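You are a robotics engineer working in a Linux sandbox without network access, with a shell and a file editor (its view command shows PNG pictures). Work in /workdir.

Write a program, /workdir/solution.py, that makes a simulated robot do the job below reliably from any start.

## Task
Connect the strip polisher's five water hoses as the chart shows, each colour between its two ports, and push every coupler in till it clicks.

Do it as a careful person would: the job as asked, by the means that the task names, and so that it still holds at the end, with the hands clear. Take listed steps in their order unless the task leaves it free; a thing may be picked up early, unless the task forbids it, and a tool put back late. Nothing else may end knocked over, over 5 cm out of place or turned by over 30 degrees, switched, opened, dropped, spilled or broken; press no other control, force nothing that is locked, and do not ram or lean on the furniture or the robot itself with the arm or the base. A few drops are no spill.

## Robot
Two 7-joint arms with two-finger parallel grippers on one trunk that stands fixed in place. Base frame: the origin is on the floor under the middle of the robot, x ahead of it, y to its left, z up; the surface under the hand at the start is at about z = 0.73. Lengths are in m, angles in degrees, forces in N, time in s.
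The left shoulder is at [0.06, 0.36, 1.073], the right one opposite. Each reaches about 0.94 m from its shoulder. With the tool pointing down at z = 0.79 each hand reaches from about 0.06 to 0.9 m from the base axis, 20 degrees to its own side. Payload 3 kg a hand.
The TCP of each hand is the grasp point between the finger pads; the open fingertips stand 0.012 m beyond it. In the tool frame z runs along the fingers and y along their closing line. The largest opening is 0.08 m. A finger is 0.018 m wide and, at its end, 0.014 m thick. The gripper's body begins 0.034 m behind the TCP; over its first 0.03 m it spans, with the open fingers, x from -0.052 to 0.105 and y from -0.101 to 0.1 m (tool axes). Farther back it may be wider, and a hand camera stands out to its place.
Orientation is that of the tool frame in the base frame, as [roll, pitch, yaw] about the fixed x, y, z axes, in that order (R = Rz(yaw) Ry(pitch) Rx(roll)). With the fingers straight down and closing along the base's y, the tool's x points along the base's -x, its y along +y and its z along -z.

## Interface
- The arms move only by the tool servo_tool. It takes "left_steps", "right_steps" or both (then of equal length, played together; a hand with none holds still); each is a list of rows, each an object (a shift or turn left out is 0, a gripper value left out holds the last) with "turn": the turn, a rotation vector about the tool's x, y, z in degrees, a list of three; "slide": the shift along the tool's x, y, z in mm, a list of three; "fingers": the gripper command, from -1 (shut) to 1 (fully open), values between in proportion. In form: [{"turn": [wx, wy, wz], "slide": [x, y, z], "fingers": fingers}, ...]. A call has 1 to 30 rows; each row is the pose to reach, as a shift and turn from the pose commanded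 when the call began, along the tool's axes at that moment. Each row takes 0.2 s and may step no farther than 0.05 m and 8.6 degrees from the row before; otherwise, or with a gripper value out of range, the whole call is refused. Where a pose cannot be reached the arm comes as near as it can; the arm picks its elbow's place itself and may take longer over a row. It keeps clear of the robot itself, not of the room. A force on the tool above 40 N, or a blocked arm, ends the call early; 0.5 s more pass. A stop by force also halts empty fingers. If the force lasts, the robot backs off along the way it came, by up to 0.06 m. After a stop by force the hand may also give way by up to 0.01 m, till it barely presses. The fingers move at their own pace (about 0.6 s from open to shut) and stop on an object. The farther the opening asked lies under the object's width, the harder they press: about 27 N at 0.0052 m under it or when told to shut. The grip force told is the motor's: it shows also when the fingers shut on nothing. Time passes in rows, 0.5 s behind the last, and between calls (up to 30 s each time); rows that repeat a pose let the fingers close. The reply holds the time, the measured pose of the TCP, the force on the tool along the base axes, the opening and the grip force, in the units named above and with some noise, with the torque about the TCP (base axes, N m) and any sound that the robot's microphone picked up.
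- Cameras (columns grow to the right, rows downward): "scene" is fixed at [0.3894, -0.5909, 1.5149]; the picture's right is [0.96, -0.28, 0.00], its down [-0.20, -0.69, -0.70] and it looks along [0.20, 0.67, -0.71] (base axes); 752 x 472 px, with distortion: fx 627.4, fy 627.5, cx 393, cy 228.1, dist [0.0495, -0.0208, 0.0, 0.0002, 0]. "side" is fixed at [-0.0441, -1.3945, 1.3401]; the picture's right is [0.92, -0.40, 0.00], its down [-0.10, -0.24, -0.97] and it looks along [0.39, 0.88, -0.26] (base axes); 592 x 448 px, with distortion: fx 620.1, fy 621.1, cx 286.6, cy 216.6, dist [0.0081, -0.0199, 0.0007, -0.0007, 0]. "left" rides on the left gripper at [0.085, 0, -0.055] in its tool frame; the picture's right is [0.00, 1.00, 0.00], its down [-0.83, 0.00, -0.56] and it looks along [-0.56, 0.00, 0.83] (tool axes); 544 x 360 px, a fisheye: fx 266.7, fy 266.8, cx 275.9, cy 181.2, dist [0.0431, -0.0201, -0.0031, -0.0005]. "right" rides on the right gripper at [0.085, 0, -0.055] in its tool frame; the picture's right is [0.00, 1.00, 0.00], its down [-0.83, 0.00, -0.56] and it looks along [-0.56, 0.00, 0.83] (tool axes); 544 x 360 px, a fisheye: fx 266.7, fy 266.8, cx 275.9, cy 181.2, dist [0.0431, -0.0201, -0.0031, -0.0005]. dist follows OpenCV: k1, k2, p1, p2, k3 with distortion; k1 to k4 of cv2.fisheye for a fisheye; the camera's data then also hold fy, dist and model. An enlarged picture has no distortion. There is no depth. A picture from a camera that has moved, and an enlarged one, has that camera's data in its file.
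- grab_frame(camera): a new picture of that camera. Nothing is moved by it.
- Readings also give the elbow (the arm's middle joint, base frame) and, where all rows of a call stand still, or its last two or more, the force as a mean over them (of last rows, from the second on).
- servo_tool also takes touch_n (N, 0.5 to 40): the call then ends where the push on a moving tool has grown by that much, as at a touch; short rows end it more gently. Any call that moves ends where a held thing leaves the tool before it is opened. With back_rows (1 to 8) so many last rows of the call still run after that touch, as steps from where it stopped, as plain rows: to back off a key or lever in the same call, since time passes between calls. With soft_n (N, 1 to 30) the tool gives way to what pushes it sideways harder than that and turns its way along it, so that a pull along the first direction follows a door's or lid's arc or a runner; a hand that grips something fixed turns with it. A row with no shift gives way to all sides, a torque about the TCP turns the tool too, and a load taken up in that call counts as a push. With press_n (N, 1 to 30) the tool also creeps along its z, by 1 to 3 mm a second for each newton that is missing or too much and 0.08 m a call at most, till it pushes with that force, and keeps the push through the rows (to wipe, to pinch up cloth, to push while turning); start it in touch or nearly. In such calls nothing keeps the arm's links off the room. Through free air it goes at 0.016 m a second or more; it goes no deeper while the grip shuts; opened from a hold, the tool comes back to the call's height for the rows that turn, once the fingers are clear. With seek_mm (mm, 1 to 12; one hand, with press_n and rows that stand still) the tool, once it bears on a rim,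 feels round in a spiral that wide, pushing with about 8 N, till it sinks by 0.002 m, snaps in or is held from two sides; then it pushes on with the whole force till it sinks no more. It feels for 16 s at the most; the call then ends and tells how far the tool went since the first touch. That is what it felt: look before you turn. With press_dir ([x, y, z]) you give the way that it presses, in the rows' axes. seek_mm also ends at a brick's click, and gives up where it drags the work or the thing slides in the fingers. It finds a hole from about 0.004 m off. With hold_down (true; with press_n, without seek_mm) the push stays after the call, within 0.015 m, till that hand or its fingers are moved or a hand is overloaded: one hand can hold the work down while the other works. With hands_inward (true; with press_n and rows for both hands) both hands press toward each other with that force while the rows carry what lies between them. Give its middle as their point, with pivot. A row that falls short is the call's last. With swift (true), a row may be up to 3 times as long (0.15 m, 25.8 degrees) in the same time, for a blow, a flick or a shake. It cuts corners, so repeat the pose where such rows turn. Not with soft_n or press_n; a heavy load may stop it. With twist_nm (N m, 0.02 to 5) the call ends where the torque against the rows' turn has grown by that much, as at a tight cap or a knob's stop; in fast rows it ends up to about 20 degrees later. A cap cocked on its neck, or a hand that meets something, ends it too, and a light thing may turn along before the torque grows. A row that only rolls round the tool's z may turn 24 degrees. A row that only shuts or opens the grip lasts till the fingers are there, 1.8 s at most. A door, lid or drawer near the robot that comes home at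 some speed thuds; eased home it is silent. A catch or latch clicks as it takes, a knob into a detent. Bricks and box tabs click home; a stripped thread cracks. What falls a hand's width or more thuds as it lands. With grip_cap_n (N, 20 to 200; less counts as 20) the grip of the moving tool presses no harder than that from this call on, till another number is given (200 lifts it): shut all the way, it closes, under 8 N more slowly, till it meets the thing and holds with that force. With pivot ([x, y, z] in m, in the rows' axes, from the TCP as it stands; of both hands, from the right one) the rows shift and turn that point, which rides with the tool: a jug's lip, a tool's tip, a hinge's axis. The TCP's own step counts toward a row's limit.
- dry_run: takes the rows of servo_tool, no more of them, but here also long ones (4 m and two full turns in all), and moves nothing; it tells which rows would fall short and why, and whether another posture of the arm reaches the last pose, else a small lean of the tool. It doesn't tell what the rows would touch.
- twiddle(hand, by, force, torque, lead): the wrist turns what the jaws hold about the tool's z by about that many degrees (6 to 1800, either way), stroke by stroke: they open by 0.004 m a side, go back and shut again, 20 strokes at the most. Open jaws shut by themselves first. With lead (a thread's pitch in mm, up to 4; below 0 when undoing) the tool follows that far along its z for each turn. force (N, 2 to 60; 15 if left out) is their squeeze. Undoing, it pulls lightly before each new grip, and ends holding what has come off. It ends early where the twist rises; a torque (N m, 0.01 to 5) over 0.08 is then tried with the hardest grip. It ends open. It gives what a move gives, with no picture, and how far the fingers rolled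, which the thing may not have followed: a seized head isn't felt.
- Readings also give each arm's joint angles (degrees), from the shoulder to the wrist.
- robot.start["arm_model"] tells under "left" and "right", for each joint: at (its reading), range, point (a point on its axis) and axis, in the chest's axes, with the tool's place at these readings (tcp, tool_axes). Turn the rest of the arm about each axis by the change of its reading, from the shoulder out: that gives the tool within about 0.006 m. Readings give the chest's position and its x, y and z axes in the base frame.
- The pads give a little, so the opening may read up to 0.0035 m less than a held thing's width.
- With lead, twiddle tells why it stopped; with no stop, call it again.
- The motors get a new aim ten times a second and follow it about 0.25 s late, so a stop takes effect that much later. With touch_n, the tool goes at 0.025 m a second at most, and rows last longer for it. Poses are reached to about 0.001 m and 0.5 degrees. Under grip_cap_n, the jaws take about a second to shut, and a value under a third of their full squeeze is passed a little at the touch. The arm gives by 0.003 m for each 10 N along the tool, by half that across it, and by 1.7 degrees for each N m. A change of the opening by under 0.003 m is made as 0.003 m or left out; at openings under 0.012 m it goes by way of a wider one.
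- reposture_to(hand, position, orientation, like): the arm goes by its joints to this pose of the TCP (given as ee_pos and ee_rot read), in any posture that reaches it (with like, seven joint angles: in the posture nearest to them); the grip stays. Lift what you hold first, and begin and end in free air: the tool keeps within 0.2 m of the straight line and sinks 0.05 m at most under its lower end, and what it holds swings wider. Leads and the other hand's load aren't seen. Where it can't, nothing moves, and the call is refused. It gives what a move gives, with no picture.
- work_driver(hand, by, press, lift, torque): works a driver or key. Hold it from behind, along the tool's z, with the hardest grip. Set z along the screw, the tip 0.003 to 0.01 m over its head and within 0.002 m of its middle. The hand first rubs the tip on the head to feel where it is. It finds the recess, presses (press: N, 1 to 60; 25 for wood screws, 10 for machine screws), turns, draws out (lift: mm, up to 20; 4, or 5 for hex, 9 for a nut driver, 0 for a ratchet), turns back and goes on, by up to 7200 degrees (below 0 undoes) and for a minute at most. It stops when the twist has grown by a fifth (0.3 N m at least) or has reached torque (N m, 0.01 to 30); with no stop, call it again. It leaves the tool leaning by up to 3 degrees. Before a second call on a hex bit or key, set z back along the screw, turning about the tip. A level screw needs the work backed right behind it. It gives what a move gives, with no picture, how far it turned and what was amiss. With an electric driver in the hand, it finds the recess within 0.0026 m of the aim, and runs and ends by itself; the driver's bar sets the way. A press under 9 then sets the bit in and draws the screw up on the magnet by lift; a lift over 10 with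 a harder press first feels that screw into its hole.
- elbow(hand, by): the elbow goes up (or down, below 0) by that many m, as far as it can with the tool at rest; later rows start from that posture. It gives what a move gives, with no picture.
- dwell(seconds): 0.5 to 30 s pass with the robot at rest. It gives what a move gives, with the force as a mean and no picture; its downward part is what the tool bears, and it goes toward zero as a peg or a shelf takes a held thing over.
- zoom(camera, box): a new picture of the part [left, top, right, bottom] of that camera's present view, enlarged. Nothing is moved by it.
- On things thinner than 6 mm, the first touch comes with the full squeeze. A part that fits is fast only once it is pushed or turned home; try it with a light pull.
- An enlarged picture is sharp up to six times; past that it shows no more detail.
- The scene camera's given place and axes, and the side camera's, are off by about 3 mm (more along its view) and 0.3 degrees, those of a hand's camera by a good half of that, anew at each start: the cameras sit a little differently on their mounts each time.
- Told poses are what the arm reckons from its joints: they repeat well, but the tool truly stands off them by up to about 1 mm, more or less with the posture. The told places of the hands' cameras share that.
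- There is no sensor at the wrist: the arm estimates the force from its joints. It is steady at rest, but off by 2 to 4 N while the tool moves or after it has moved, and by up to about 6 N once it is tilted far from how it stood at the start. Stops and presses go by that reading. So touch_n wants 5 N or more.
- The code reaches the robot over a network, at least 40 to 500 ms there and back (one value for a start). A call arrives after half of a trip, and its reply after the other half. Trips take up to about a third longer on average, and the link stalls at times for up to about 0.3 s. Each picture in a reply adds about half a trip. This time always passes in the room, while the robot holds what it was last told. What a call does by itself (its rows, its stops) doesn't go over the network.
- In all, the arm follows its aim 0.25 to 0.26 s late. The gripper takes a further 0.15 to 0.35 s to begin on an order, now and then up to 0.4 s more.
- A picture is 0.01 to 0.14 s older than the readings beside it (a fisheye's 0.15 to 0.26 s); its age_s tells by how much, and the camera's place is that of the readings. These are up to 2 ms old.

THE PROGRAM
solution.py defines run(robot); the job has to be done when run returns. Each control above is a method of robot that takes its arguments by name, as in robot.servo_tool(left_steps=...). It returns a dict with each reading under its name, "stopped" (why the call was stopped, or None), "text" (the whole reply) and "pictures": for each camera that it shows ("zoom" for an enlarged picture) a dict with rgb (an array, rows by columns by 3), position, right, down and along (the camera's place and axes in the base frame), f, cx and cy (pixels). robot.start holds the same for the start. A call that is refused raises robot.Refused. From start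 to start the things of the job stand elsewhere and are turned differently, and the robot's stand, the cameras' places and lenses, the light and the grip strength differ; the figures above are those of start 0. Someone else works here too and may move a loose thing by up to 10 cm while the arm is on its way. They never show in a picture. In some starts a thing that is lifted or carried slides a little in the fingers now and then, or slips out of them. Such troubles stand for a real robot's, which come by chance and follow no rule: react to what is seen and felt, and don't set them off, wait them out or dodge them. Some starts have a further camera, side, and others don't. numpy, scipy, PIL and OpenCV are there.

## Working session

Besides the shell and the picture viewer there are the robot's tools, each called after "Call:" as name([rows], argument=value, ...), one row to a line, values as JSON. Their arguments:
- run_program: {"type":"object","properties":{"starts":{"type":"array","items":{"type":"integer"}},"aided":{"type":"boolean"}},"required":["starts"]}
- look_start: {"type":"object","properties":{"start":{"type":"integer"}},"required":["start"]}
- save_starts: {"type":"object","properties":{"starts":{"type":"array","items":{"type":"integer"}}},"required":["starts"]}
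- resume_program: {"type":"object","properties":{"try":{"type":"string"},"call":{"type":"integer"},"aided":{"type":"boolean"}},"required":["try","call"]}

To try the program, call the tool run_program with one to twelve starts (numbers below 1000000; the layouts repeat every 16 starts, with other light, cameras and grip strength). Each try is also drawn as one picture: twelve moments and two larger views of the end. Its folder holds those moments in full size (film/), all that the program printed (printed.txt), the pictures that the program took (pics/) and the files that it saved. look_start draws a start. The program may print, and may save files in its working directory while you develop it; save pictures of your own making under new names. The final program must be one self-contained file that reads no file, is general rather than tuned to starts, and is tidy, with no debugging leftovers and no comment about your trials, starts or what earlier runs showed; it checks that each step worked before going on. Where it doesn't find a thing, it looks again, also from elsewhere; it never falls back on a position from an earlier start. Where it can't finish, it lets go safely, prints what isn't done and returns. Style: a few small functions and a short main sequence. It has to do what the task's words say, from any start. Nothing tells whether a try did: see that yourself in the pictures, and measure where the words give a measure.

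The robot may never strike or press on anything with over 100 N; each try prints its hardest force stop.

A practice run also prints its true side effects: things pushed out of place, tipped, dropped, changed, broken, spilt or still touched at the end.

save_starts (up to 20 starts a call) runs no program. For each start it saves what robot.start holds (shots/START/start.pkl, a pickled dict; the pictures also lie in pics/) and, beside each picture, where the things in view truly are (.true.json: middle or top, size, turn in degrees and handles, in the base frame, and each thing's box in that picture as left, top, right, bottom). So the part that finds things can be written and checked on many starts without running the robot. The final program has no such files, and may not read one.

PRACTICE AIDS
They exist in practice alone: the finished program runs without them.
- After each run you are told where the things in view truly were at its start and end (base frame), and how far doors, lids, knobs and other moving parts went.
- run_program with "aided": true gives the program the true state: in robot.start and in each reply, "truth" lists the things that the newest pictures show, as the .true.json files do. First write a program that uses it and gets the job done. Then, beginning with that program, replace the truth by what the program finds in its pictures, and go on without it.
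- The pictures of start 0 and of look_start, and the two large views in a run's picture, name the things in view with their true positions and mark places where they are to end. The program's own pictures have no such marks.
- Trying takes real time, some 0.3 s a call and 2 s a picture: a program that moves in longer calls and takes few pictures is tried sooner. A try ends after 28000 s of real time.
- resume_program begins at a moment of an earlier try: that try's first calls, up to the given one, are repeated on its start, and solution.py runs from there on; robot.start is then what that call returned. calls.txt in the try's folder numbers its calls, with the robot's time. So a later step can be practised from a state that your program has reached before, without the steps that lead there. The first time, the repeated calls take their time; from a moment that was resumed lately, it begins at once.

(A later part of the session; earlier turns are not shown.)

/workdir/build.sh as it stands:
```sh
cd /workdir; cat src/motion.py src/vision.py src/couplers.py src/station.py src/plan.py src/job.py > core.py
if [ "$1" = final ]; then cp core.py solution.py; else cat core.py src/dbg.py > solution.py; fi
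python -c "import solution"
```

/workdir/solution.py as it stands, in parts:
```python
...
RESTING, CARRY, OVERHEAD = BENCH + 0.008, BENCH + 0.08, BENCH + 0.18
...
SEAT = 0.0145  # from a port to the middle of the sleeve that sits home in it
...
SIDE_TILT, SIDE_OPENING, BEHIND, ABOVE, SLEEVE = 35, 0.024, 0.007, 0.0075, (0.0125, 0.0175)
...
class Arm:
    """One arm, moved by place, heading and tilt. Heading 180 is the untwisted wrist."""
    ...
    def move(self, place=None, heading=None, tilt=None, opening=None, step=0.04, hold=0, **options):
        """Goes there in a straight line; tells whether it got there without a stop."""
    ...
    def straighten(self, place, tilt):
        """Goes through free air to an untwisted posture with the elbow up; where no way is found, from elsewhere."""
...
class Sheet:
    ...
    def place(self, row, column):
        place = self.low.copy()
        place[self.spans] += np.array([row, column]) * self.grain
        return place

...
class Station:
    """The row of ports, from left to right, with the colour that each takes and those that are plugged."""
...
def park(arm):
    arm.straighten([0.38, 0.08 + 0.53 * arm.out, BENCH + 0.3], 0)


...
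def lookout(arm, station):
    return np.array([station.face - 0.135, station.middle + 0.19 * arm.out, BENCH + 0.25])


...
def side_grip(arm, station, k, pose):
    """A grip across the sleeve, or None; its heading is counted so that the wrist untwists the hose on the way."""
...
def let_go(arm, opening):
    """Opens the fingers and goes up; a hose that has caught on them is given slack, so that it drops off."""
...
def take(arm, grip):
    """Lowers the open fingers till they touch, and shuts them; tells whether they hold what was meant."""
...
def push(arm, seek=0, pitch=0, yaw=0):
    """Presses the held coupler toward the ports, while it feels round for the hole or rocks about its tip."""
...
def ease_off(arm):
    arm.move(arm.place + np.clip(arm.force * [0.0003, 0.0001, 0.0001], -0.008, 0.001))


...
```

Call:
run_program(starts=[300,301,302,303,304,305,306,307,308,309,310,311], aided=false)

```text
start 300: the program ran to its end; ended at 1154 s after 526 calls; force stops 0; side effects: none; picture: runs/053_start300/film.png
truly, at the start (base frame, m): blue hose middle [0.684, 0.259, 0.734]; blue coupler middle [0.67, 0.416, 0.738], turned -2.0 degrees; blue coupler middle [0.697, 0.102, 0.738], turned -1.0 degrees; yellow hose middle [0.643, 0.16, 0.734]; yellow coupler middle [0.631, 0.432, 0.738], turned 2.0 degrees; yellow coupler middle [0.64, -0.112, 0.738], turned -3.0 degrees; red hose middle [0.587, 0.079, 0.734]; red coupler middle [0.595, 0.332, 0.738], turned -3.0 degrees; red coupler middle [0.578, -0.173, 0.738], turned -3.0 degrees; black hose middle [0.615, 0.228, 0.735]; black coupler middle [0.583, 0.506, 0.738], turned 3.0 degrees; black coupler middle [0.694, -0.037, 0.739], turned -60.0 degrees; green hose middle [0.486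, 0.167, 0.734]; green coupler middle [0.475, 0.349, 0.738], turned -1.0 degrees; green coupler middle [0.5, -0.015, 0.738], turned -2.0 degrees
truly, at the end (base frame, m): blue hose middle [0.632, 0.393, 0.775]; blue coupler middle [0.716, 0.436, 0.782], turned -74.0 degrees; blue coupler middle [0.716, 0.346, 0.782], turned -41.0 degrees; yellow hose middle [0.615, 0.07, 0.756]; yellow coupler middle [0.716, 0.258, 0.782], turned 86.0 degrees; yellow coupler middle [0.716, -0.115, 0.782], turned 132.0 degrees; red hose middle [0.615, 0.133, 0.76]; red coupler middle [0.716, 0.302, 0.782], turned -23.0 degrees; red coupler middle [0.716, -0.03, 0.781], turned -160.0 degrees; black hose middle [0.608, 0.313, 0.754]; black coupler middle [0.716, 0.504, 0.782], turned -34.0 degrees; black coupler middle [0.716, 0.118, 0.772], turned 98.0 degrees; green hose middle [0.626, 0.13, 0.765]; green coupler middle [0.716, 0.214, 0.782], turned -81.0 degrees; green coupler middle [0.716, 0.055, 0.782], turned 89.0 degrees; slotted rail middle [0.483, 0.77, 0.742], turned -89.0 degrees

start 301: the program ran to its end; ended at 1027 s after 441 calls; force stops 0; side effects: none; picture: runs/053_start301/film.png
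truly, at the start (base frame, m): blue hose middle [0.689, 0.218, 0.734]; blue coupler middle [0.681, 0.375, 0.738], turned -1.0 degrees; blue coupler middle [0.707, 0.061, 0.738], turned 8.0 degrees; yellow hose middle [0.644, 0.065, 0.734]; yellow coupler middle [0.638, 0.338, 0.738], turned -3.0 degrees; yellow coupler middle [0.649, -0.207, 0.738], turned -1.0 degrees; red hose middle [0.609, 0.112, 0.734]; red coupler middle [0.594, 0.363, 0.738], turned 5.0 degrees; red coupler middle [0.587, -0.138, 0.738], turned -12.0 degrees; black hose middle [0.542, 0.187, 0.734]; black coupler middle [0.552, 0.469, 0.738], turned -8.0 degrees; black coupler middle [0.532, -0.096, 0.738], turned -7.0 degrees; green hose middle [0.482, 0.083, 0.734]; green coupler middle [0.489, 0.266, 0.738], turned -6.0 degrees; green coupler middle [0.478, -0.099, 0.738], turned -8.0 degrees
truly, at the end (base frame, m): blue hose middle [0.632, 0.343, 0.775]; blue coupler middle [0.716, 0.387, 0.782], turned -64.0 degrees; blue coupler middle [0.716, 0.296, 0.782], turned -86.0 degrees; yellow hose middle [0.615, 0.023, 0.755]; yellow coupler middle [0.716, 0.208, 0.782], turned -82.0 degrees; yellow coupler middle [0.716, -0.164, 0.782], turned 145.0 degrees; red hose middle [0.615, 0.085, 0.761]; red coupler middle [0.716, 0.252, 0.782], turned -88.0 degrees; red coupler middle [0.716, -0.079, 0.782], turned 169.0 degrees; black hose middle [0.607, 0.258, 0.76]; black coupler middle [0.716, 0.454, 0.782], turned -97.0 degrees; black coupler middle [0.716, 0.069, 0.772], turned -29.0 degrees; green hose middle [0.625, 0.083, 0.767]; green coupler middle [0.716, 0.164, 0.782], turned 88.0 degrees; green coupler middle [0.716, 0.005, 0.782], turned 90.0 degrees; slotted rail middle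 [0.483, 0.72, 0.742], turned -89.0 degrees

start 302: the program ran to its end; ended at 980 s after 493 calls; force stops 0; side effects: none; picture: runs/053_start302/film.png
truly, at the start (base frame, m): blue hose middle [0.674, 0.266, 0.734]; blue coupler middle [0.673, 0.424, 0.738], turned -6.0 degrees; blue coupler middle [0.675, 0.109, 0.738], turned -6.0 degrees; yellow hose middle [0.627, 0.071, 0.734]; yellow coupler middle [0.616, 0.343, 0.738], turned -5.0 degrees; yellow coupler middle [0.635, -0.201, 0.738], turned -4.0 degrees; red hose middle [0.579, 0.142, 0.734]; red coupler middle [0.572, 0.394, 0.738], turned -2.0 degrees; red coupler middle [0.583, -0.11, 0.738], turned -1.0 degrees; black hose middle [0.545, 0.203, 0.734]; black coupler middle [0.551, 0.485, 0.738], turned -7.0 degrees; black coupler middle [0.539, -0.08, 0.738], turned -6.0 degrees; green hose middle [0.491, 0.095, 0.734]; green coupler middle [0.509, 0.277, 0.738], turned -10.0 degrees; green coupler middle [0.477, -0.087, 0.738], turned -11.0 degrees
truly, at the end (base frame, m): blue hose middle [0.632, 0.343, 0.775]; blue coupler middle [0.716, 0.387, 0.782], turned 28.0 degrees; blue coupler middle [0.716, 0.296, 0.782], turned -62.0 degrees; yellow hose middle [0.614, 0.022, 0.755]; yellow coupler middle [0.716, 0.208, 0.782], turned -91.0 degrees; yellow coupler middle [0.716, -0.164, 0.782], turned -163.0 degrees; red hose middle [0.616, 0.086, 0.761]; red coupler middle [0.716, 0.252, 0.782], turned -66.0 degrees; red coupler middle [0.716, -0.079, 0.782], turned -140.0 degrees; black hose middle [0.606, 0.258, 0.761]; black coupler middle [0.716, 0.454, 0.782], turned -121.0 degrees; black coupler middle [0.716, 0.069, 0.772], turned -37.0 degrees;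 green hose middle [0.625, 0.083, 0.766]; green coupler middle [0.716, 0.164, 0.782], turned -96.0 degrees; green coupler middle [0.716, 0.005, 0.782], turned -98.0 degrees; slotted rail middle [0.483, 0.72, 0.742], turned -89.0 degrees

start 303: the program ran to its end; ended at 1032 s after 492 calls; force stops 0; side effects: none; picture: runs/053_start303/film.png
truly, at the start (base frame, m): blue hose middle [0.746, 0.271, 0.734]; blue coupler middle [0.747, 0.428, 0.738], turned -4.0 degrees; blue coupler middle [0.755, 0.114, 0.738], turned 1.0 degrees; yellow hose middle [0.714, 0.164, 0.735]; yellow coupler middle [0.663, 0.431, 0.739], turned -73.0 degrees; yellow coupler middle [0.74, -0.107, 0.738], turned 4.0 degrees; red hose middle [0.674, 0.25, 0.734]; red coupler middle [0.617, 0.496, 0.738], turned 10.0 degrees; red coupler middle [0.698, 0.0, 0.738], turned -1.0 degrees; black hose middle [0.64, 0.258, 0.737]; black coupler middle [0.719, 0.528, 0.738], turned 160.0 degrees; black coupler middle [0.613, -0.017, 0.738], turned 10.0 degrees; green hose middle [0.604, 0.067, 0.736]; green coupler middle [0.608, 0.25, 0.738], turned 159.0 degrees; green coupler middle [0.599, -0.115, 0.738], turned 6.0 degrees
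truly, at the end (base frame, m): blue hose middle [0.682, 0.393, 0.774]; blue coupler middle [0.766, 0.437, 0.782], turned 60.0 degrees; blue coupler middle [0.766, 0.346, 0.782], turned -92.0 degrees; yellow hose middle [0.663, 0.071, 0.76]; yellow coupler middle [0.766, 0.258, 0.782], turned 99.0 degrees; yellow coupler middle [0.766, -0.114, 0.782], turned 57.0 degrees; red hose middle [0.667, 0.138, 0.757]; red coupler middle [0.766, 0.302, 0.782], turned -65.0 degrees; red coupler middle [0.766, -0.029, 0.782], turned -154.0 degrees; black hose middle [0.664, 0.306, 0.758]; black coupler middle [0.766, 0.504, 0.782], turned 92.0 degrees; black coupler middle [0.766, 0.119, 0.772], turned 90.0 degrees; green hose middle [0.674, 0.134, 0.771]; green coupler middle [0.766, 0.215, 0.782], turned -81.0 degrees; green coupler middle [0.766, 0.055, 0.782], turned 162.0 degrees; slotted rail middle [0.533, 0.77, 0.742], turned -89.0 degrees

start 304: the program ran to its end; ended at 901 s after 441 calls; force stops 0; side effects: none; picture: runs/053_start304/film.png
truly, at the start (base frame, m): blue hose middle [0.618, 0.231, 0.734]; blue coupler middle [0.612, 0.389, 0.738], turned -5.0 degrees; blue coupler middle [0.623, 0.074, 0.738], turned -4.0 degrees; yellow hose middle [0.587, 0.096, 0.735]; yellow coupler middle [0.574, 0.368, 0.738], turned 7.0 degrees; yellow coupler middle [0.577, -0.176, 0.738], turned 19.0 degrees; red hose middle [0.587, 0.036, 0.734]; red coupler middle [0.554, 0.286, 0.738], turned 0.0 degrees; red coupler middle [0.627, -0.213, 0.738], turned 6.0 degrees; black hose middle [0.509, 0.159, 0.734]; black coupler middle [0.539, 0.44, 0.738], turned -7.0 degrees; black coupler middle [0.479, -0.122, 0.738], turned -8.0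 degrees; green hose middle [0.428, 0.065, 0.734]; green coupler middle [0.42, 0.247, 0.738], turned -2.0 degrees; green coupler middle [0.438, -0.117, 0.738], turned -3.0 degrees
truly, at the end (base frame, m): blue hose middle [0.582, 0.343, 0.773]; blue coupler middle [0.666, 0.387, 0.782], turned -60.0 degrees; blue coupler middle [0.666, 0.296, 0.781], turned -110.0 degrees; yellow hose middle [0.563, 0.022, 0.761]; yellow coupler middle [0.666, 0.208, 0.782], turned -83.0 degrees; yellow coupler middle [0.667, -0.165, 0.782], turned -132.0 degrees; red hose middle [0.567, 0.085, 0.758]; red coupler middle [0.666, 0.252, 0.782], turned -89.0 degrees; red coupler middle [0.667, -0.08, 0.782], turned -113.0 degrees; black hose middle [0.557, 0.259, 0.76]; black coupler middle [0.666, 0.454, 0.782], turned 85.0 degrees; black coupler middle [0.666, 0.069, 0.772], turned -62.0 degrees; green hose middle [0.575, 0.083, 0.766]; green coupler middle [0.666, 0.164, 0.782], turned -106.0 degrees; green coupler middle [0.666, 0.005, 0.781], turned -172.0 degrees; slotted rail middle [0.433, 0.72, 0.742], turned -89.0 degrees

start 305: the program ran to its end; ended at 1257 s after 566 calls; force stops 0; side effects: none; picture: runs/053_start305/film.png
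truly, at the start (base frame, m): blue hose middle [0.659, 0.238, 0.734]; blue coupler middle [0.664, 0.395, 0.738], turned -5.0 degrees; blue coupler middle [0.653, 0.081, 0.738], turned -4.0 degrees; yellow hose middle [0.672, 0.151, 0.734]; yellow coupler middle [0.699, 0.423, 0.738], turned -13.0 degrees; yellow coupler middle [0.643, -0.119, 0.738], turned -12.0 degrees; red hose middle [0.588, 0.086, 0.734]; red coupler middle [0.6, 0.338, 0.738], turned -7.0 degrees; red coupler middle [0.577, -0.166, 0.738], turned -3.0 degrees; black hose middle [0.609, 0.172, 0.736]; black coupler middle [0.65, 0.45, 0.738], turned -3.0 degrees; black coupler middle [0.547, -0.103, 0.738], turned 170.0 degrees; green hose middle [0.537, -0.036, 0.734]; green coupler middle [0.553, 0.146, 0.738], turned -6.0 degrees; green coupler middle [0.522, -0.218, 0.738], turned -8.0 degrees
truly, at the end (base frame, m): blue hose middle [0.632, 0.343, 0.773]; blue coupler middle [0.716, 0.387, 0.782], turned 47.0 degrees; blue coupler middle [0.716, 0.296, 0.782], turned -90.0 degrees; yellow hose middle [0.615, 0.023, 0.753]; yellow coupler middle [0.716, 0.208, 0.782], turned -83.0 degrees; yellow coupler middle [0.716, -0.165, 0.782], turned -146.0 degrees; red hose middle [0.615, 0.085, 0.761]; red coupler middle [0.716, 0.252, 0.782], turned -7.0 degrees; red coupler middle [0.716, -0.079, 0.782], turned 130.0 degrees; black hose middle [0.613, 0.262, 0.755]; black coupler middle [0.716, 0.454, 0.781], turned 92.0 degrees; black coupler middle [0.716, 0.069, 0.772], turned 89.0 degrees; green hose middle [0.624, 0.084, 0.769]; green coupler middle [0.716, 0.164, 0.781], turned 47.0 degrees; green coupler middle [0.716, 0.005, 0.782], turned -138.0 degrees; slotted rail middle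 [0.483, 0.72, 0.742], turned -89.0 degrees

start 306: the program ran to its end; ended at 1627 s after 773 calls; force stops 0; side effects: none; picture: runs/053_start306/film.png
truly, at the start (base frame, m): blue hose middle [0.657, 0.201, 0.734]; blue coupler middle [0.657, 0.358, 0.738], turned -7.0 degrees; blue coupler middle [0.656, 0.043, 0.738], turned -6.0 degrees; yellow hose middle [0.676, 0.067, 0.734]; yellow coupler middle [0.694, 0.338, 0.738], turned -8.0 degrees; yellow coupler middle [0.654, -0.204, 0.738], turned -12.0 degrees; red hose middle [0.548, 0.035, 0.736]; red coupler middle [0.588, 0.283, 0.738], turned -3.0 degrees; red coupler middle [0.489, -0.21, 0.738], turned -9.0 degrees; black hose middle [0.608, 0.169, 0.734]; black coupler middle [0.569, 0.448, 0.738], turned 8.0 degrees; black coupler middle [0.619, -0.113, 0.738], turned -3.0 degrees; green hose middle [0.542, 0.028, 0.734]; green coupler middle [0.5, 0.205, 0.738], turned 8.0 degrees; green coupler middle [0.593, -0.147, 0.738], turned 15.0 degrees
truly, at the end (base frame, m): blue hose middle [0.632, 0.343, 0.774]; blue coupler middle [0.716, 0.387, 0.782], turned -72.0 degrees; blue coupler middle [0.716, 0.296, 0.782], turned -94.0 degrees; yellow hose middle [0.613, 0.019, 0.753]; yellow coupler middle [0.716, 0.208, 0.782], turned -87.0 degrees; yellow coupler middle [0.716, -0.164, 0.782], turned -124.0 degrees; red hose middle [0.616, 0.085, 0.758]; red coupler middle [0.716, 0.252, 0.782], turned -15.0 degrees; red coupler middle [0.716, -0.079, 0.782], turned 132.0 degrees; black hose middle [0.605, 0.261, 0.759]; black coupler middle [0.715, 0.454, 0.781], turned -92.0 degrees; black coupler middle [0.716, 0.069, 0.772], turned -91.0 degrees; green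 hose middle [0.623, 0.081, 0.772]; green coupler middle [0.716, 0.164, 0.782], turned 97.0 degrees; green coupler middle [0.716, 0.006, 0.782], turned 137.0 degrees; slotted rail middle [0.483, 0.72, 0.742], turned -89.0 degrees

start 307: the program ran to its end; ended at 1045 s after 519 calls; force stops 0; side effects: none; picture: runs/053_start307/film.png
truly, at the start (base frame, m): blue hose middle [0.632, 0.234, 0.734]; blue coupler middle [0.618, 0.39, 0.738], turned -2.0 degrees; blue coupler middle [0.646, 0.077, 0.738], turned -1.0 degrees; yellow hose middle [0.575, 0.2, 0.734]; yellow coupler middle [0.569, 0.472, 0.738], turned -5.0 degrees; yellow coupler middle [0.58, -0.073, 0.738], turned -5.0 degrees; red hose middle [0.526, 0.23, 0.734]; red coupler middle [0.528, 0.482, 0.738], turned -4.0 degrees; red coupler middle [0.522, -0.023, 0.738], turned -3.0 degrees; black hose middle [0.463, 0.281, 0.734]; black coupler middle [0.45, 0.563, 0.738], turned -3.0 degrees; black coupler middle [0.475, -0.002, 0.738], turned -2.0 degrees; green hose middle [0.444, 0.11, 0.734]; green coupler middle [0.423, 0.291, 0.738], turned 2.0 degrees; green coupler middle [0.468, -0.071, 0.738], turned 1.0 degrees
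truly, at the end (base frame, m): blue hose middle [0.582, 0.443, 0.774]; blue coupler middle [0.666, 0.486, 0.782], turned 88.0 degrees; blue coupler middle [0.666, 0.396, 0.782], turned 91.0 degrees; yellow hose middle [0.565, 0.122, 0.754]; yellow coupler middle [0.666, 0.308, 0.782], turned -41.0 degrees; yellow coupler middle [0.666, -0.065, 0.782], turned -144.0 degrees; red hose middle [0.565, 0.186, 0.76]; red coupler middle [0.666, 0.352, 0.782], turned -78.0 degrees; red coupler middle [0.666, 0.021, 0.782], turned 154.0 degrees; black hose middle [0.557, 0.357, 0.759]; black coupler middle [0.666, 0.554, 0.782], turned -94.0 degrees; black coupler middle [0.666, 0.168, 0.772], turned 88.0 degrees; green hose middle [0.575, 0.184, 0.766]; green coupler middle [0.666, 0.264, 0.782], turned 88.0 degrees; green coupler middle [0.666, 0.105, 0.782], turned 91.0 degrees; slotted rail middle [0.433, 0.82, 0.742], turned -89.0 degrees

start 308: the program ran to its end; ended at 1009 s after 468 calls; force stops 0; side effects: none; picture: runs/053_start308/film.png
truly, at the start (base frame, m): blue hose middle [0.627, 0.218, 0.734]; blue coupler middle [0.639, 0.375, 0.738], turned -6.0 degrees; blue coupler middle [0.619, 0.06, 0.738], turned -3.0 degrees; yellow hose middle [0.595, 0.128, 0.734]; yellow coupler middle [0.599, 0.4, 0.738], turned -6.0 degrees; yellow coupler middle [0.588, -0.145, 0.738], turned -4.0 degrees; red hose middle [0.485, 0.065, 0.734]; red coupler middle [0.537, 0.312, 0.738], turned -6.0 degrees; red coupler middle [0.435, -0.182, 0.738], turned 0.0 degrees; black hose middle [0.519, 0.062, 0.737]; black coupler middle [0.478, 0.341, 0.738], turned -167.0 degrees; black coupler middle [0.552, -0.219, 0.738], turned 6.0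 degrees; green hose middle [0.443, 0.0, 0.736]; green coupler middle [0.416, 0.18, 0.738], turned -175.0 degrees; green coupler middle [0.509, -0.168, 0.738], turned 27.0 degrees
truly, at the end (base frame, m): blue hose middle [0.582, 0.343, 0.771]; blue coupler middle [0.666, 0.386, 0.782], turned -3.0 degrees; blue coupler middle [0.666, 0.296, 0.782], turned -105.0 degrees; yellow hose middle [0.564, 0.023, 0.754]; yellow coupler middle [0.666, 0.208, 0.782], turned 11.0 degrees; yellow coupler middle [0.666, -0.165, 0.782], turned -161.0 degrees; red hose middle [0.567, 0.098, 0.764]; red coupler middle [0.666, 0.252, 0.782], turned -43.0 degrees; red coupler middle [0.666, -0.08, 0.782], turned -158.0 degrees; black hose middle [0.565, 0.243, 0.767]; black coupler middle [0.666, 0.454, 0.782], turned -90.0 degrees; black coupler middle [0.666, 0.068, 0.772], turned -90.0 degrees; green hose middle [0.576, 0.088, 0.769]; green coupler middle [0.666, 0.164, 0.782], turned 127.0 degrees; green coupler middle [0.666, 0.005, 0.782], turned 0.0 degrees; slotted rail middle [0.433, 0.72, 0.742], turned -89.0 degrees

start 309: the program ran to its end; ended at 1293 s after 636 calls; force stops 0; side effects: none; picture: runs/053_start309/film.png
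truly, at the start (base frame, m): blue hose middle [0.653, 0.276, 0.734]; blue coupler middle [0.652, 0.433, 0.738], turned -7.0 degrees; blue coupler middle [0.653, 0.118, 0.738], turned -6.0 degrees; yellow hose middle [0.571, 0.209, 0.734]; yellow coupler middle [0.563, 0.481, 0.738], turned -5.0 degrees; yellow coupler middle [0.576, -0.063, 0.738], turned -4.0 degrees; red hose middle [0.529, 0.235, 0.734]; red coupler middle [0.52, 0.487, 0.738], turned -1.0 degrees; red coupler middle [0.537, -0.018, 0.738], turned 0.0 degrees; black hose middle [0.468, 0.177, 0.734]; black coupler middle [0.435, 0.457, 0.738], turned -1.0 degrees; black coupler middle [0.503, -0.104, 0.738], turned 5.0 degrees; green hose middle [0.464, 0.163, 0.737]; green coupler middle [0.544, 0.326, 0.739], turned -129.0 degrees; green coupler middle [0.42, -0.012, 0.738], turned 2.0 degrees
truly, at the end (base frame, m): blue hose middle [0.582, 0.443, 0.773]; blue coupler middle [0.666, 0.486, 0.782], turned -26.0 degrees; blue coupler middle [0.666, 0.396, 0.781], turned -110.0 degrees; yellow hose middle [0.565, 0.122, 0.753]; yellow coupler middle [0.666, 0.308, 0.782], turned -61.0 degrees; yellow coupler middle [0.666, -0.065, 0.782], turned 138.0 degrees; red hose middle [0.566, 0.188, 0.763]; red coupler middle [0.666, 0.352, 0.782], turned -57.0 degrees; red coupler middle [0.666, 0.02, 0.782], turned -132.0 degrees; black hose middle [0.557, 0.357, 0.761]; black coupler middle [0.666, 0.554, 0.782], turned -111.0 degrees; black coupler middle [0.666, 0.168, 0.772], turned -93.0 degrees; green hose middle [0.575, 0.181, 0.764]; green coupler middle [0.666, 0.264, 0.782], turned -88.0 degrees; green coupler middle [0.666, 0.105, 0.782], turned 173.0 degrees; slotted rail middle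 [0.433, 0.82, 0.742], turned -89.0 degrees

start 310: the program ran to its end; ended at 959 s after 489 calls; force stops 1, the hardest at 40 N; side effects: none; picture: runs/053_start310/film.png
truly, at the start (base frame, m): blue hose middle [0.622, 0.191, 0.734]; blue coupler middle [0.619, 0.349, 0.738], turned -6.0 degrees; blue coupler middle [0.624, 0.034, 0.738], turned -5.0 degrees; yellow hose middle [0.596, 0.142, 0.734]; yellow coupler middle [0.572, 0.414, 0.738], turned -2.0 degrees; yellow coupler middle [0.616, -0.129, 0.738], turned -1.0 degrees; red hose middle [0.536, 0.137, 0.734]; red coupler middle [0.528, 0.39, 0.738], turned -1.0 degrees; red coupler middle [0.542, -0.115, 0.738], turned 0.0 degrees; black hose middle [0.491, 0.15, 0.734]; black coupler middle [0.476, 0.432, 0.738], turned -3.0 degrees; black coupler middle [0.505, -0.133, 0.738], turned -2.0 degrees; green hose middle [0.433, 0.156, 0.734]; green coupler middle [0.444, 0.338, 0.738], turned -8.0 degrees; green coupler middle [0.425, -0.026, 0.738], turned -9.0 degrees
truly, at the end (base frame, m): blue hose middle [0.581, 0.34, 0.779]; blue coupler middle [0.666, 0.386, 0.782], turned -90.0 degrees; blue coupler middle [0.666, 0.296, 0.782], turned -90.0 degrees; yellow hose middle [0.565, 0.023, 0.755]; yellow coupler middle [0.666, 0.208, 0.782], turned 31.0 degrees; yellow coupler middle [0.666, -0.165, 0.782], turned -153.0 degrees; red hose middle [0.566, 0.085, 0.761]; red coupler middle [0.666, 0.252, 0.782], turned -91.0 degrees; red coupler middle [0.666, -0.08, 0.782], turned 135.0 degrees; black hose middle [0.557, 0.258, 0.76]; black coupler middle [0.666, 0.454, 0.782], turned -106.0 degrees; black coupler middle [0.666, 0.068, 0.772], turned 5.0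 degrees; green hose middle [0.575, 0.083, 0.766]; green coupler middle [0.666, 0.164, 0.782], turned -86.0 degrees; green coupler middle [0.666, 0.005, 0.782], turned -119.0 degrees; slotted rail middle [0.433, 0.72, 0.742], turned -89.0 degrees

start 311: the program ran to its end; ended at 1087 s after 518 calls; force stops 0; side effects: none; picture: runs/053_start311/film.png
truly, at the start (base frame, m): blue hose middle [0.749, 0.24, 0.734]; blue coupler middle [0.753, 0.397, 0.738], turned -8.0 degrees; blue coupler middle [0.744, 0.082, 0.738], turned -8.0 degrees; yellow hose middle [0.711, 0.162, 0.734]; yellow coupler middle [0.713, 0.435, 0.738], turned -7.0 degrees; yellow coupler middle [0.706, -0.11, 0.738], turned -7.0 degrees; red hose middle [0.644, 0.056, 0.734]; red coupler middle [0.637, 0.309, 0.738], turned 3.0 degrees; red coupler middle [0.648, -0.197, 0.738], turned 6.0 degrees; black hose middle [0.596, 0.065, 0.735]; black coupler middle [0.595, 0.347, 0.738], turned 1.0 degrees; black coupler middle [0.61, -0.218, 0.738], turned 12.0 degrees; green hose middle [0.582, 0.208, 0.735]; green coupler middle [0.546, 0.387, 0.738], turned 17.0 degrees; green coupler middle [0.588, 0.027, 0.739], turned -109.0 degrees
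truly, at the end (base frame, m): blue hose middle [0.682, 0.343, 0.775]; blue coupler middle [0.766, 0.387, 0.782], turned -73.0 degrees; blue coupler middle [0.766, 0.296, 0.782], turned -87.0 degrees; yellow hose middle [0.664, 0.022, 0.753]; yellow coupler middle [0.766, 0.208, 0.782], turned -44.0 degrees; yellow coupler middle [0.766, -0.164, 0.782], turned -172.0 degrees; red hose middle [0.666, 0.086, 0.76]; red coupler middle [0.766, 0.252, 0.782], turned -83.0 degrees; red coupler middle [0.766, -0.079, 0.782], turned -119.0 degrees; black hose middle [0.659, 0.252, 0.759]; black coupler middle [0.766, 0.454, 0.782], turned 95.0 degrees; black coupler middle [0.766, 0.068, 0.772], turned 129.0 degrees; green hose middle [0.674, 0.085, 0.773]; green coupler middle [0.766, 0.164, 0.782], turned 89.0 degrees; green coupler middle [0.766, 0.006, 0.782], turned 90.0 degrees; slotted rail middle [0.533, 0.72, 0.742], turned -89.0 degrees
```

```bash
cd /workdir && ls runs/053_start306; for s in $(seq 300 311); do d=runs/053_start$s; echo "== $s snaps $(grep -o -i 'snap' $d/calls.txt | wc -l) pops $(grep -o -i 'pop' $d/calls.txt | wc -l) thuds $(grep -o -i 'thud' $d/calls.txt | wc -l) printed: $(cat $d/printed.txt | head -3)"; done; sed -n 100,104p runs/053_start306/calls.txt | cut -c1-400; cat cl.sh
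```

```text
calls.txt
film
film.png
pics
printed.txt
solution.py
== 300 snaps 0 pops 0 thuds 0 printed: 
== 301 snaps 0 pops 0 thuds 0 printed: 
== 302 snaps 0 pops 0 thuds 0 printed: 
== 303 snaps 0 pops 0 thuds 0 printed: 
== 304 snaps 0 pops 0 thuds 0 printed: 
== 305 snaps 0 pops 0 thuds 0 printed: 
== 306 snaps 0 pops 0 thuds 0 printed: 
== 307 snaps 0 pops 0 thuds 0 printed: 
== 308 snaps 0 pops 0 thuds 0 printed: 
== 309 snaps 0 pops 0 thuds 0 printed: 
== 310 snaps 0 pops 0 thuds 0 printed: 
== 311 snaps 0 pops 0 thuds 0 printed: 
100 206.2 s grab_frame
101 212.7 s reposture_to
102 214.8 s servo_tool
103 214.9 s zoom
104 216.9 s servo_tool
for r in "$@"; do printf "== $r"; grep -v '^       \|^PORTS\|^CHART' /workdir/runs/$r/log.txt | sed -E 's/^(SURVEY [0-9]+) #.*/\1/; s/ p-?[01]\)/)/g; s/ z0\.7(3[5-9]|4[01])//g; s/([ dy(])0\./\1/g; s/([dyz])(-?)0\./\1\2/g; s/True/ok/g; s/^  I [lr] / /; s/ r[0-9]{2,3}//; s/PUSH ok -(1[7-9]|2[0-3]) n/OK/; s/SIDES /S/; s/yellow/yel/; s/black/blk/; s/green/grn/; s/[()]//g' | awk '{ if ($1=="SURVEY") printf "\n%s",$2; else printf " %s",$0 } END {print ""}' | sed -E 's/ +/ /g' | cut -c1-260; done
```

View /workdir/runs/053_start306/film.png

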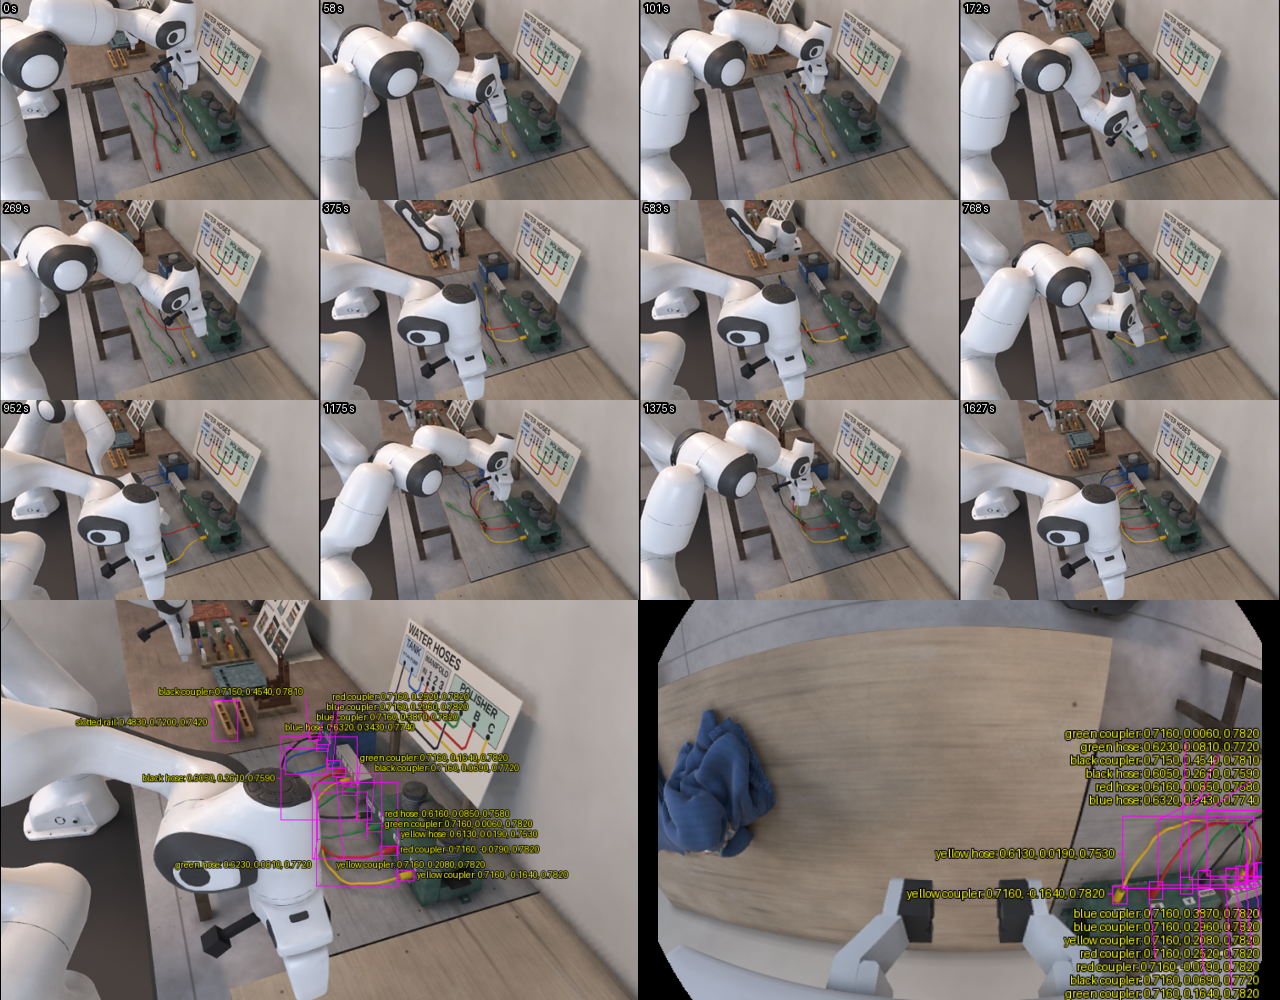

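```bash
cd /workdir && cp solution.py old/final_053.py && tail -75 runs/053_start306/calls.txt | awk '{printf "%s:%s ", $1,$4}'; echo; ls runs/053_start306/pics | tail -30; cat tmp/mkres.py; cat src/dbg.py | head -150
```

```text
699:zoom 700:servo_tool 701:servo_tool 702:servo_tool 703:servo_tool 704:servo_tool 705:servo_tool 706:servo_tool 707:servo_tool 708:servo_tool 709:servo_tool 710:servo_tool 711:servo_tool 712:servo_tool 713:servo_tool 714:servo_tool 715:servo_tool 716:servo_tool 717:servo_tool 718:reposture_to 719:servo_tool 720:grab_frame 721:servo_tool 722:grab_frame 723:reposture_to 724:servo_tool 725:zoom 726:servo_tool 727:zoom 728:servo_tool 729:servo_tool 730:servo_tool 731:servo_tool 732:servo_tool 733:servo_tool 734:servo_tool 735:servo_tool 736:servo_tool 737:servo_tool 738:servo_tool 739:servo_tool 740:servo_tool 741:servo_tool 742:servo_tool 743:servo_tool 744:servo_tool 745:reposture_to 746:reposture_to 747:reposture_to 748:servo_tool 749:zoom 750:servo_tool 751:zoom 752:servo_tool 753:zoom 754:servo_tool 755:zoom 756:servo_tool 757:zoom 758:servo_tool 759:zoom 760:servo_tool 761:zoom 762:servo_tool 763:reposture_to 764:reposture_to 765:servo_tool 766:zoom 767:servo_tool 768:zoom 769:servo_tool 770:zoom 771:servo_tool 772:reposture_to 773:reposture_to 
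760_zoom.json
760_zoom.png
782_left.json
782_left.png
784_right.json
784_right.png
787_zoom.json
787_zoom.png
789_zoom.json
789_zoom.png
811_zoom.json
811_zoom.png
813_zoom.json
813_zoom.png
815_zoom.json
815_zoom.png
817_zoom.json
817_zoom.png
819_zoom.json
819_zoom.png
821_zoom.json
821_zoom.png
824_zoom.json
824_zoom.png
829_zoom.json
829_zoom.png
831_zoom.json
831_zoom.png
833_zoom.json
833_zoom.png
# mkres.py RUN plugged : solution.py that resumes with the station of that run
import sys,pickle,subprocess
exec(open('/workdir/tmp/off.py').read())
run,pl=sys.argv[1],sys.argv[2]
st=station_of(run); V=load(run)
m={v.side:(v.mount.tolist(),v.grey.tolist()) for v in V}
subprocess.run('sh build.sh',shell=True,cwd='/workdir')
open('/workdir/solution.py','a').write(f'''
def find_station(arms):
    st=Station(np.array({st.ports.tolist()}),{st.colours}); st.plugged={{{pl}}}
    for a in arms: a.mount,a.grey=map(np.array,{m}[a.side])
    say('PORTS',(st.face,st.ports[:,1].round(3),st.ports[:,2].round(3))); say('CHART')
    return st
ROUNDS={sys.argv[3]}
''')


# ---- debug ----
import pickle, time, traceback, functools
np.set_printoptions(precision=4,suppress=True,linewidth=220)
def say(*a):
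    with open('log.txt','a') as f: print(*a,file=f)
NOW=[0]; TAG=['']; TRUTH=[None]; CALLS=[0]
_read=Arm.read
def read(self,reply,heading):
    self.reply=reply; NOW[0]=reply['t']; _read(self,reply,heading)
Arm.read=read
_move=Arm.move
def move(a,place=None,heading=None,tilt=None,opening=None,**o):
    goal=np.r_[a.place if place is None else place, a.heading if heading is None else heading, a.tilt if tilt is None else tilt]
    ok=_move(a,place,heading,tilt,opening,**o); r=a.reply
    extra=[l[:200] for l in r['text'].split('\n') if not l.startswith(('left_','right_','chest','t:','stopped')) and 'joints allow' not in l]
    say('      ',a.side[0],'#%d'%CALLS[0],r['t'],goal[:3].round(3),goal[3:].round(0),'err',((a.place-goal[:3])*1000).round(1),round(a.heading-goal[3],1),round(a.tilt-goal[4],1),'F',a.force,'w',a.opening,'q',np.round(r[a.side+'_joint angles']).astype(int),*[k for k in o if k not in('step','hold','press_dir')],(r['stopped'] or '')[:90],*extra)
    if TAG[0]=='let_go' and r['stopped']: say('  CAUGHT')
    if 'out of reach' in r['text'] and np.linalg.norm(a.place-goal[:3])>.004 and not r['stopped'] and 'press_n' not in o: say('  SHORT'+a.side[0])
    return ok
Arm.move=move
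_vinit=View.__init__
def vinit(v,arm,box=None):
    _vinit(v,arm,box)
    with open('views.pkl','ab') as f: pickle.dump(dict(tag=TAG[0],data=v.data,side=v.side,mount=arm.mount.copy(),grey=v.grey,place=arm.place,turn=arm.turn.as_quat(),t=NOW[0],truth=TRUTH[0]),f)
View.__init__=vinit
def true_poses(col):
    T=TRUTH[0]
    if not T: return []
    T=T['things'] if isinstance(T,dict) else T
    hose=[t for t in T if t['name']==col+' hose']; out=[]
    for t in T:
        if t['name']==col+' coupler':
            c=np.array(t['centre'])
            if hose:
                e=min((np.array(k) for k in hose[0]['corners']),key=lambda k:abs(np.linalg.norm(k-c)-.0225)); ax=(c-e)/np.linalg.norm(c-e)
                out.append(np.r_[c-.0025*ax,np.degrees(np.arctan2(ax[1],ax[0])),90-t['tilt']])
            else: out.append(np.r_[c,0,90-t['tilt']])
    return out
def terr(col,pose):
    P=true_poses(col)
    if not P or pose is None: return ''
    p=min(P,key=lambda p:np.linalg.norm(p[:3]-pose[:3])); e=(pose-p)[:3]*1000
    return f'ERR along {e@level(p[3]):.1f} lat {e@level(p[3]+90):.1f} z {e[2]:.1f} h {wrap(pose[3]-p[3]):.0f} truepitch {p[4]:.0f}' if np.abs(e).max()>2.5 or abs(wrap(pose[3]-p[3]))>6 else ''
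ST=[None]; C0=[0]
def fp(p): return 'None' if p is None else f'(d{ST[0].face-p[0]:.3f} y{p[1]:.3f} z{p[2]:.3f}'+(f' h{p[3]%360:.0f} p{p[4]:.0f})' if len(p)>3 else ')')
def trace(name,after=None,before=None):
    f=globals()[name]
    def g(*a,**k):
        old=TAG[0]; TAG[0]=name
        if before: before(*a,**k)
        r=f(*a,**k); TAG[0]=old
        if after: after(r,*a,**k)
        return r
    globals()[name]=g
trace('find_ports',lambda r,arms:say('PORTS',None if r is None else (np.median(r[:,0]).round(4),r[:,1].round(3),r[:,2].round(3))))
trace('find_chart',lambda r,*a:say('CHART',r))
trace('survey',lambda r,arms,st,turn:say(f'SURVEY {turn} #{CALLS[0]} t{NOW[0]} plugged {sorted(st.plugged)}',' '.join(f'{k}{st.colours[k][:3]}{fp(p)}' for k,p in r[1].items())),lambda arms,st,turn:ST.__setitem__(0,st))
SC=[0]; COV=[0]
def _fit(r,*a): SC[0]=max(SC[0],r[1])
_fc=fit_coupler
def fit_coupler(*a):
    r=_fc(*a); SC[0]=max(SC[0],r[1]); return r
trace('cover',lambda r,*a:COV.__setitem__(0,r))
def _insp(r,arm,col,pose):
    r,cov=r
    say('  I',arm.side[0],col,fp(r) if r is not None else 'NONE at'+fp(pose),f's{SC[0]:.2f}' if SC[0]<1.1 else '','' if r is None else f'r{room_for(ST[0],r[:3],r[3])*1000:.0f}'+(f' COV{COV[0]}' if cov>35 else ''),terr(col,r))
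trace('inspect',_insp,lambda *a:SC.__setitem__(0,0))
trace('seat_gaps',lambda r,arms,st:say('  SEAT',sorted(st.plugged-set(r)) or '',*[f'{k}:{g*1000:.1f}' for k,g in r.items() if g>.0008]))
trace('push_again',None,lambda arm,st,k,g:say('  AGAIN',k))
trace('carry',lambda r,arm,*a:r or say('  SNAG' if arm.opening>.003 else '  LOST',fp(arm.place)))
trace('work_on',None,lambda arm,st,sh,k,pose,tries,aside:aside or say('  ASIDE'))
trace('let_go')
def kind(g): return 'S' if g.widths==SLEEVE else 'E' if g.widths[0]>.02 else 'H'
trace('drag',lambda r,arm,g,way,*a:say('  D' if r else '  Dfail',f'{-way[0]*1000:.0f},{way[1]*1000:.0f}'))
trace('haul',None,lambda arm,st,k,pose:say('  HAUL',st.colours[k]))
trace('sweep',None,lambda arm,st,k,g:say('  SWEEP',st.colours[k],fp(g.place)))
SH=[0]
def _take(r,arm,g):
    k=kind(g); say('  '+k+(fp(np.r_[g.place-.0045*UP,g.heading,0])+(f' k{-4*g.tilt:.0f}' if g.tilt else '') if k=='H' else '')+(' no' if not r else f'{(ABOVE+(g.place-arm.place)@g.inward)*1000:.0f}' if k=='S' else ''))
trace('take',_take)
trace('push_home',lambda r,arm,aim,*a:say('  PUSH',r,*((arm.place-aim)*1000).round().astype(int)[:1 if r else 3],'n%d'%(CALLS[0]-C0[0]-2)),lambda *a:C0.__setitem__(0,CALLS[0]))
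_rock=Arm.rock
def rock(a,turn,*b,**o):
    _rock(a,turn,*b,**o); say('       rock',turn,a.place,a.force,a.opening,a.reply['stopped'])
Arm.rock=rock
_run=run
def run(robot):
    class Spy:
        Refused=robot.Refused; start=robot.start
        def __getattr__(s,n):
            def call(**k):
                try: r=getattr(robot,n)(**k); CALLS[0]+=1
                except robot.Refused as e: say('  REFUSED',n,str(e)[:150]); CALLS[0]+=1; raise
                if n in('zoom','grab_frame'): TRUTH[0]=r.get('truth')
                for l in r.get('text','').split('\n'):
                    if l.startswith('heard') and l!='heard: snap': say('  '+l.upper()[7:],NOW[0])
                if 'passed its limit' in (r.get('stopped') or ''): say('  FORCE#%d'%CALLS[0])
                return r
            return call
    try: _run(Spy())
    except Exception: say(traceback.format_exc()); print(traceback.format_exc()[-400:])
    say('END',NOW[0],ST[0] and sorted(ST[0].plugged)); print('END',NOW[0],ST[0] and len(ST[0].plugged))
```

```bash
cd /workdir && cp old/final_053.py solution.py && cat >> solution.py <<'EOF'


def run(robot):
    arms = [Arm(robot, 'left'), Arm(robot, 'right')]
    ys = [.454, .387, .296, .252, .208, .164, .069, .006, -.079, -.164]
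    ports = np.array([[.728, y, .772 if k == 6 else .782] for k, y in enumerate(ys)])
    st = Station(ports, ('black', 'blue', 'blue', 'red', 'yellow', 'green', 'black', 'green', 'red', 'yellow'))
    st.plugged = set(range(10))
    arm = arms[0]
    arm.straighten(lookout(arm, st), 15)
    grip = side_grip(arm, st, 0, np.r_[ports[0] - [SEAT + 0.0005, 0, 0], 0, 0])
    ok = arm.move([st.face - 0.16, grip.place[1], OVERHEAD], grip.heading, grip.tilt) and take(arm, grip)
    print('held', ok, arm.opening, arm.place, arm.force, repr(arm.heard))
    start = arm.place.copy()
    for d in (0.001, 0.002, 0.003):
        arm.move(start - [d, 0, 0], hold=3)
        print('pull', d, (arm.place - start).round(4), arm.force, repr(arm.heard))
    arm.move(start, hold=3)
    for pitch in (-3, 3):
        push(arm, pitch=pitch)
        print('push', (arm.place - start).round(4), arm.force, repr(arm.heard))
    ease_off(arm)
    let_go(arm, SIDE_OPENING + 0.002)
    park(arm)
    print('heard', repr(arm.heard))
EOF
```

```text
(no output)
```

Call:
resume_program(try="053_start306", call=773, aided=false)

```text
start 306: the program ran to its end; ended at 1670 s after 20 calls; force stops 0; side effects: none; picture: runs/054_start306/film.png
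truly, at the start (base frame, m): blue hose middle [0.657, 0.201, 0.734]; blue coupler middle [0.657, 0.358, 0.738], turned -7.0 degrees; blue coupler middle [0.656, 0.043, 0.738], turned -6.0 degrees; yellow hose middle [0.676, 0.067, 0.734]; yellow coupler middle [0.694, 0.338, 0.738], turned -8.0 degrees; yellow coupler middle [0.654, -0.204, 0.738], turned -12.0 degrees; red hose middle [0.548, 0.035, 0.736]; red coupler middle [0.588, 0.283, 0.738], turned -3.0 degrees; red coupler middle [0.489, -0.21, 0.738], turned -9.0 degrees; black hose middle [0.608, 0.169, 0.734]; black coupler middle [0.569, 0.448, 0.738], turned 8.0 degrees; black coupler middle [0.619, -0.113, 0.738], turned -3.0 degrees; green hose middle [0.542, 0.028, 0.734]; green coupler middle [0.5, 0.205, 0.738], turned 8.0 degrees; green coupler middle [0.593, -0.147, 0.738], turned 15.0 degrees
truly, at the end (base frame, m): blue hose middle [0.632, 0.343, 0.774]; blue coupler middle [0.716, 0.387, 0.782], turned -72.0 degrees; blue coupler middle [0.716, 0.296, 0.782], turned -94.0 degrees; yellow hose middle [0.613, 0.019, 0.753]; yellow coupler middle [0.716, 0.208, 0.782], turned -87.0 degrees; yellow coupler middle [0.716, -0.164, 0.782], turned -124.0 degrees; red hose middle [0.616, 0.085, 0.758]; red coupler middle [0.716, 0.252, 0.782], turned -15.0 degrees; red coupler middle [0.716, -0.079, 0.782], turned 132.0 degrees; black hose middle [0.605, 0.262, 0.76]; black coupler middle [0.716, 0.454, 0.781], turned -92.0 degrees; black coupler middle [0.716, 0.069, 0.772], turned -91.0 degrees; green hose middle [0.623, 0.081, 0.772]; green coupler middle [0.716, 0.164, 0.782], turned 97.0 degrees; green coupler middle [0.716, 0.006, 0.782], turned 137.0 degrees; slotted rail middle [0.483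, 0.72, 0.742], turned -89.0 degrees
held True 0.0153 [0.7057 0.4545 0.7862] [-1.  -1.4  0.3] ''
pull 0.001 [0. 0. 0.] [ 1.7 -2.   0.1] ''
pull 0.002 [0. 0. 0.] [ 6.1 -1.2  0.1] ''
pull 0.003 [-0.0021 -0.0003  0.    ] [ 8.6 -0.1  0.1] ''
push [0.0011 0.0004 0.0005] [-25.2   0.1   3.3] ''
push [0.0012 0.0004 0.0006] [-23.4  -1.7   3.3] ''
heard ''
```

```bash
cd /workdir && sh build.sh final && cmp solution.py runs/053_start306/solution.py && echo "solution.py = tested file"; python - <<'EOF'
import re
for s in range(300,312):
    L=[l.split() for l in open(f'runs/053_start{s}/calls.txt') if l.strip() and l.split()[0].isdigit()]
    q=''.join({'servo_tool':'s','zoom':'z','grab_frame':'g','reposture_to':'R'}.get(l[3],'?') for l in L)
    surveys=[m.start() for m in re.finditer('gs+g',q)]
    seats=[(m.start(),m.group().count('z')) for m in re.finditer('RR(?:s+z)+s+R',q) if m.start()>surveys[0]]
    print(s,len(q),'surveys',len(surveys),'last survey',surveys[-1],'seat looks',seats)
EOF
head -5 runs/053_start310/calls.txt; grep -v ' s [a-z_]*$' runs/053_start3*/calls.txt | head -20
```

```text
solution.py = tested file
300 526 surveys 18 last survey 471 seat looks [(498, 8)]
301 441 surveys 15 last survey 387 seat looks [(413, 7)]
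302 493 surveys 16 last survey 439 seat looks [(465, 7)]
303 492 surveys 17 last survey 438 seat looks [(464, 8)]
304 441 surveys 15 last survey 386 seat looks [(413, 7)]
305 566 surveys 20 last survey 512 seat looks [(538, 7)]
306 773 surveys 28 last survey 719 seat looks [(745, 7)]
307 519 surveys 17 last survey 465 seat looks [(491, 8)]
308 468 surveys 16 last survey 414 seat looks [(440, 7)]
309 636 surveys 22 last survey 582 seat looks [(608, 8)]
310 489 surveys 17 last survey 435 seat looks [(461, 7)]
311 518 surveys 18 last survey 464 seat looks [(490, 7)]
1 2.0 s reposture_to
2 4.0 s servo_tool
3 4.1 s zoom
4 4.2 s zoom
5 7.0 s servo_tool
```

```bash
cd /workdir && python - <<'EOF'
from PIL import Image, ImageDraw
import glob
W,H=500,314
out=Image.new('RGB',(W*3,H*4))
for i,s in enumerate(range(300,312)):
    fs=sorted(glob.glob(f'runs/053_start{s}/film/*'))
    if i==0: print(fs)
    g=sorted(glob.glob(f'runs/053_start{s}/pics/*_scene.png'))
    im=Image.open([f for f in fs if f.endswith(('png','jpg'))][11]).convert('RGB')
    w,h=im.size
    im=im.crop((int(w*.35),int(h*.15),int(w*.95),int(h*.85))).resize((W,H))
    ImageDraw.Draw(im).text((4,4),str(s),fill=(255,255,0))
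    out.paste(im,(i%3*W,i//3*H))
out.save('tmp/ends.png')
EOF
```

```text
['runs/053_start300/film/00_0s.png', 'runs/053_start300/film/01_39s.png', 'runs/053_start300/film/02_78s.png', 'runs/053_start300/film/03_122s.png', 'runs/053_start300/film/04_178s.png', 'runs/053_start300/film/05_255s.png', 'runs/053_start300/film/06_402s.png', 'runs/053_start300/film/07_550s.png', 'runs/053_start300/film/08_720s.png', 'runs/053_start300/film/09_845s.png', 'runs/053_start300/film/10_987s.png', 'runs/053_start300/film/11_1154s.png']
```

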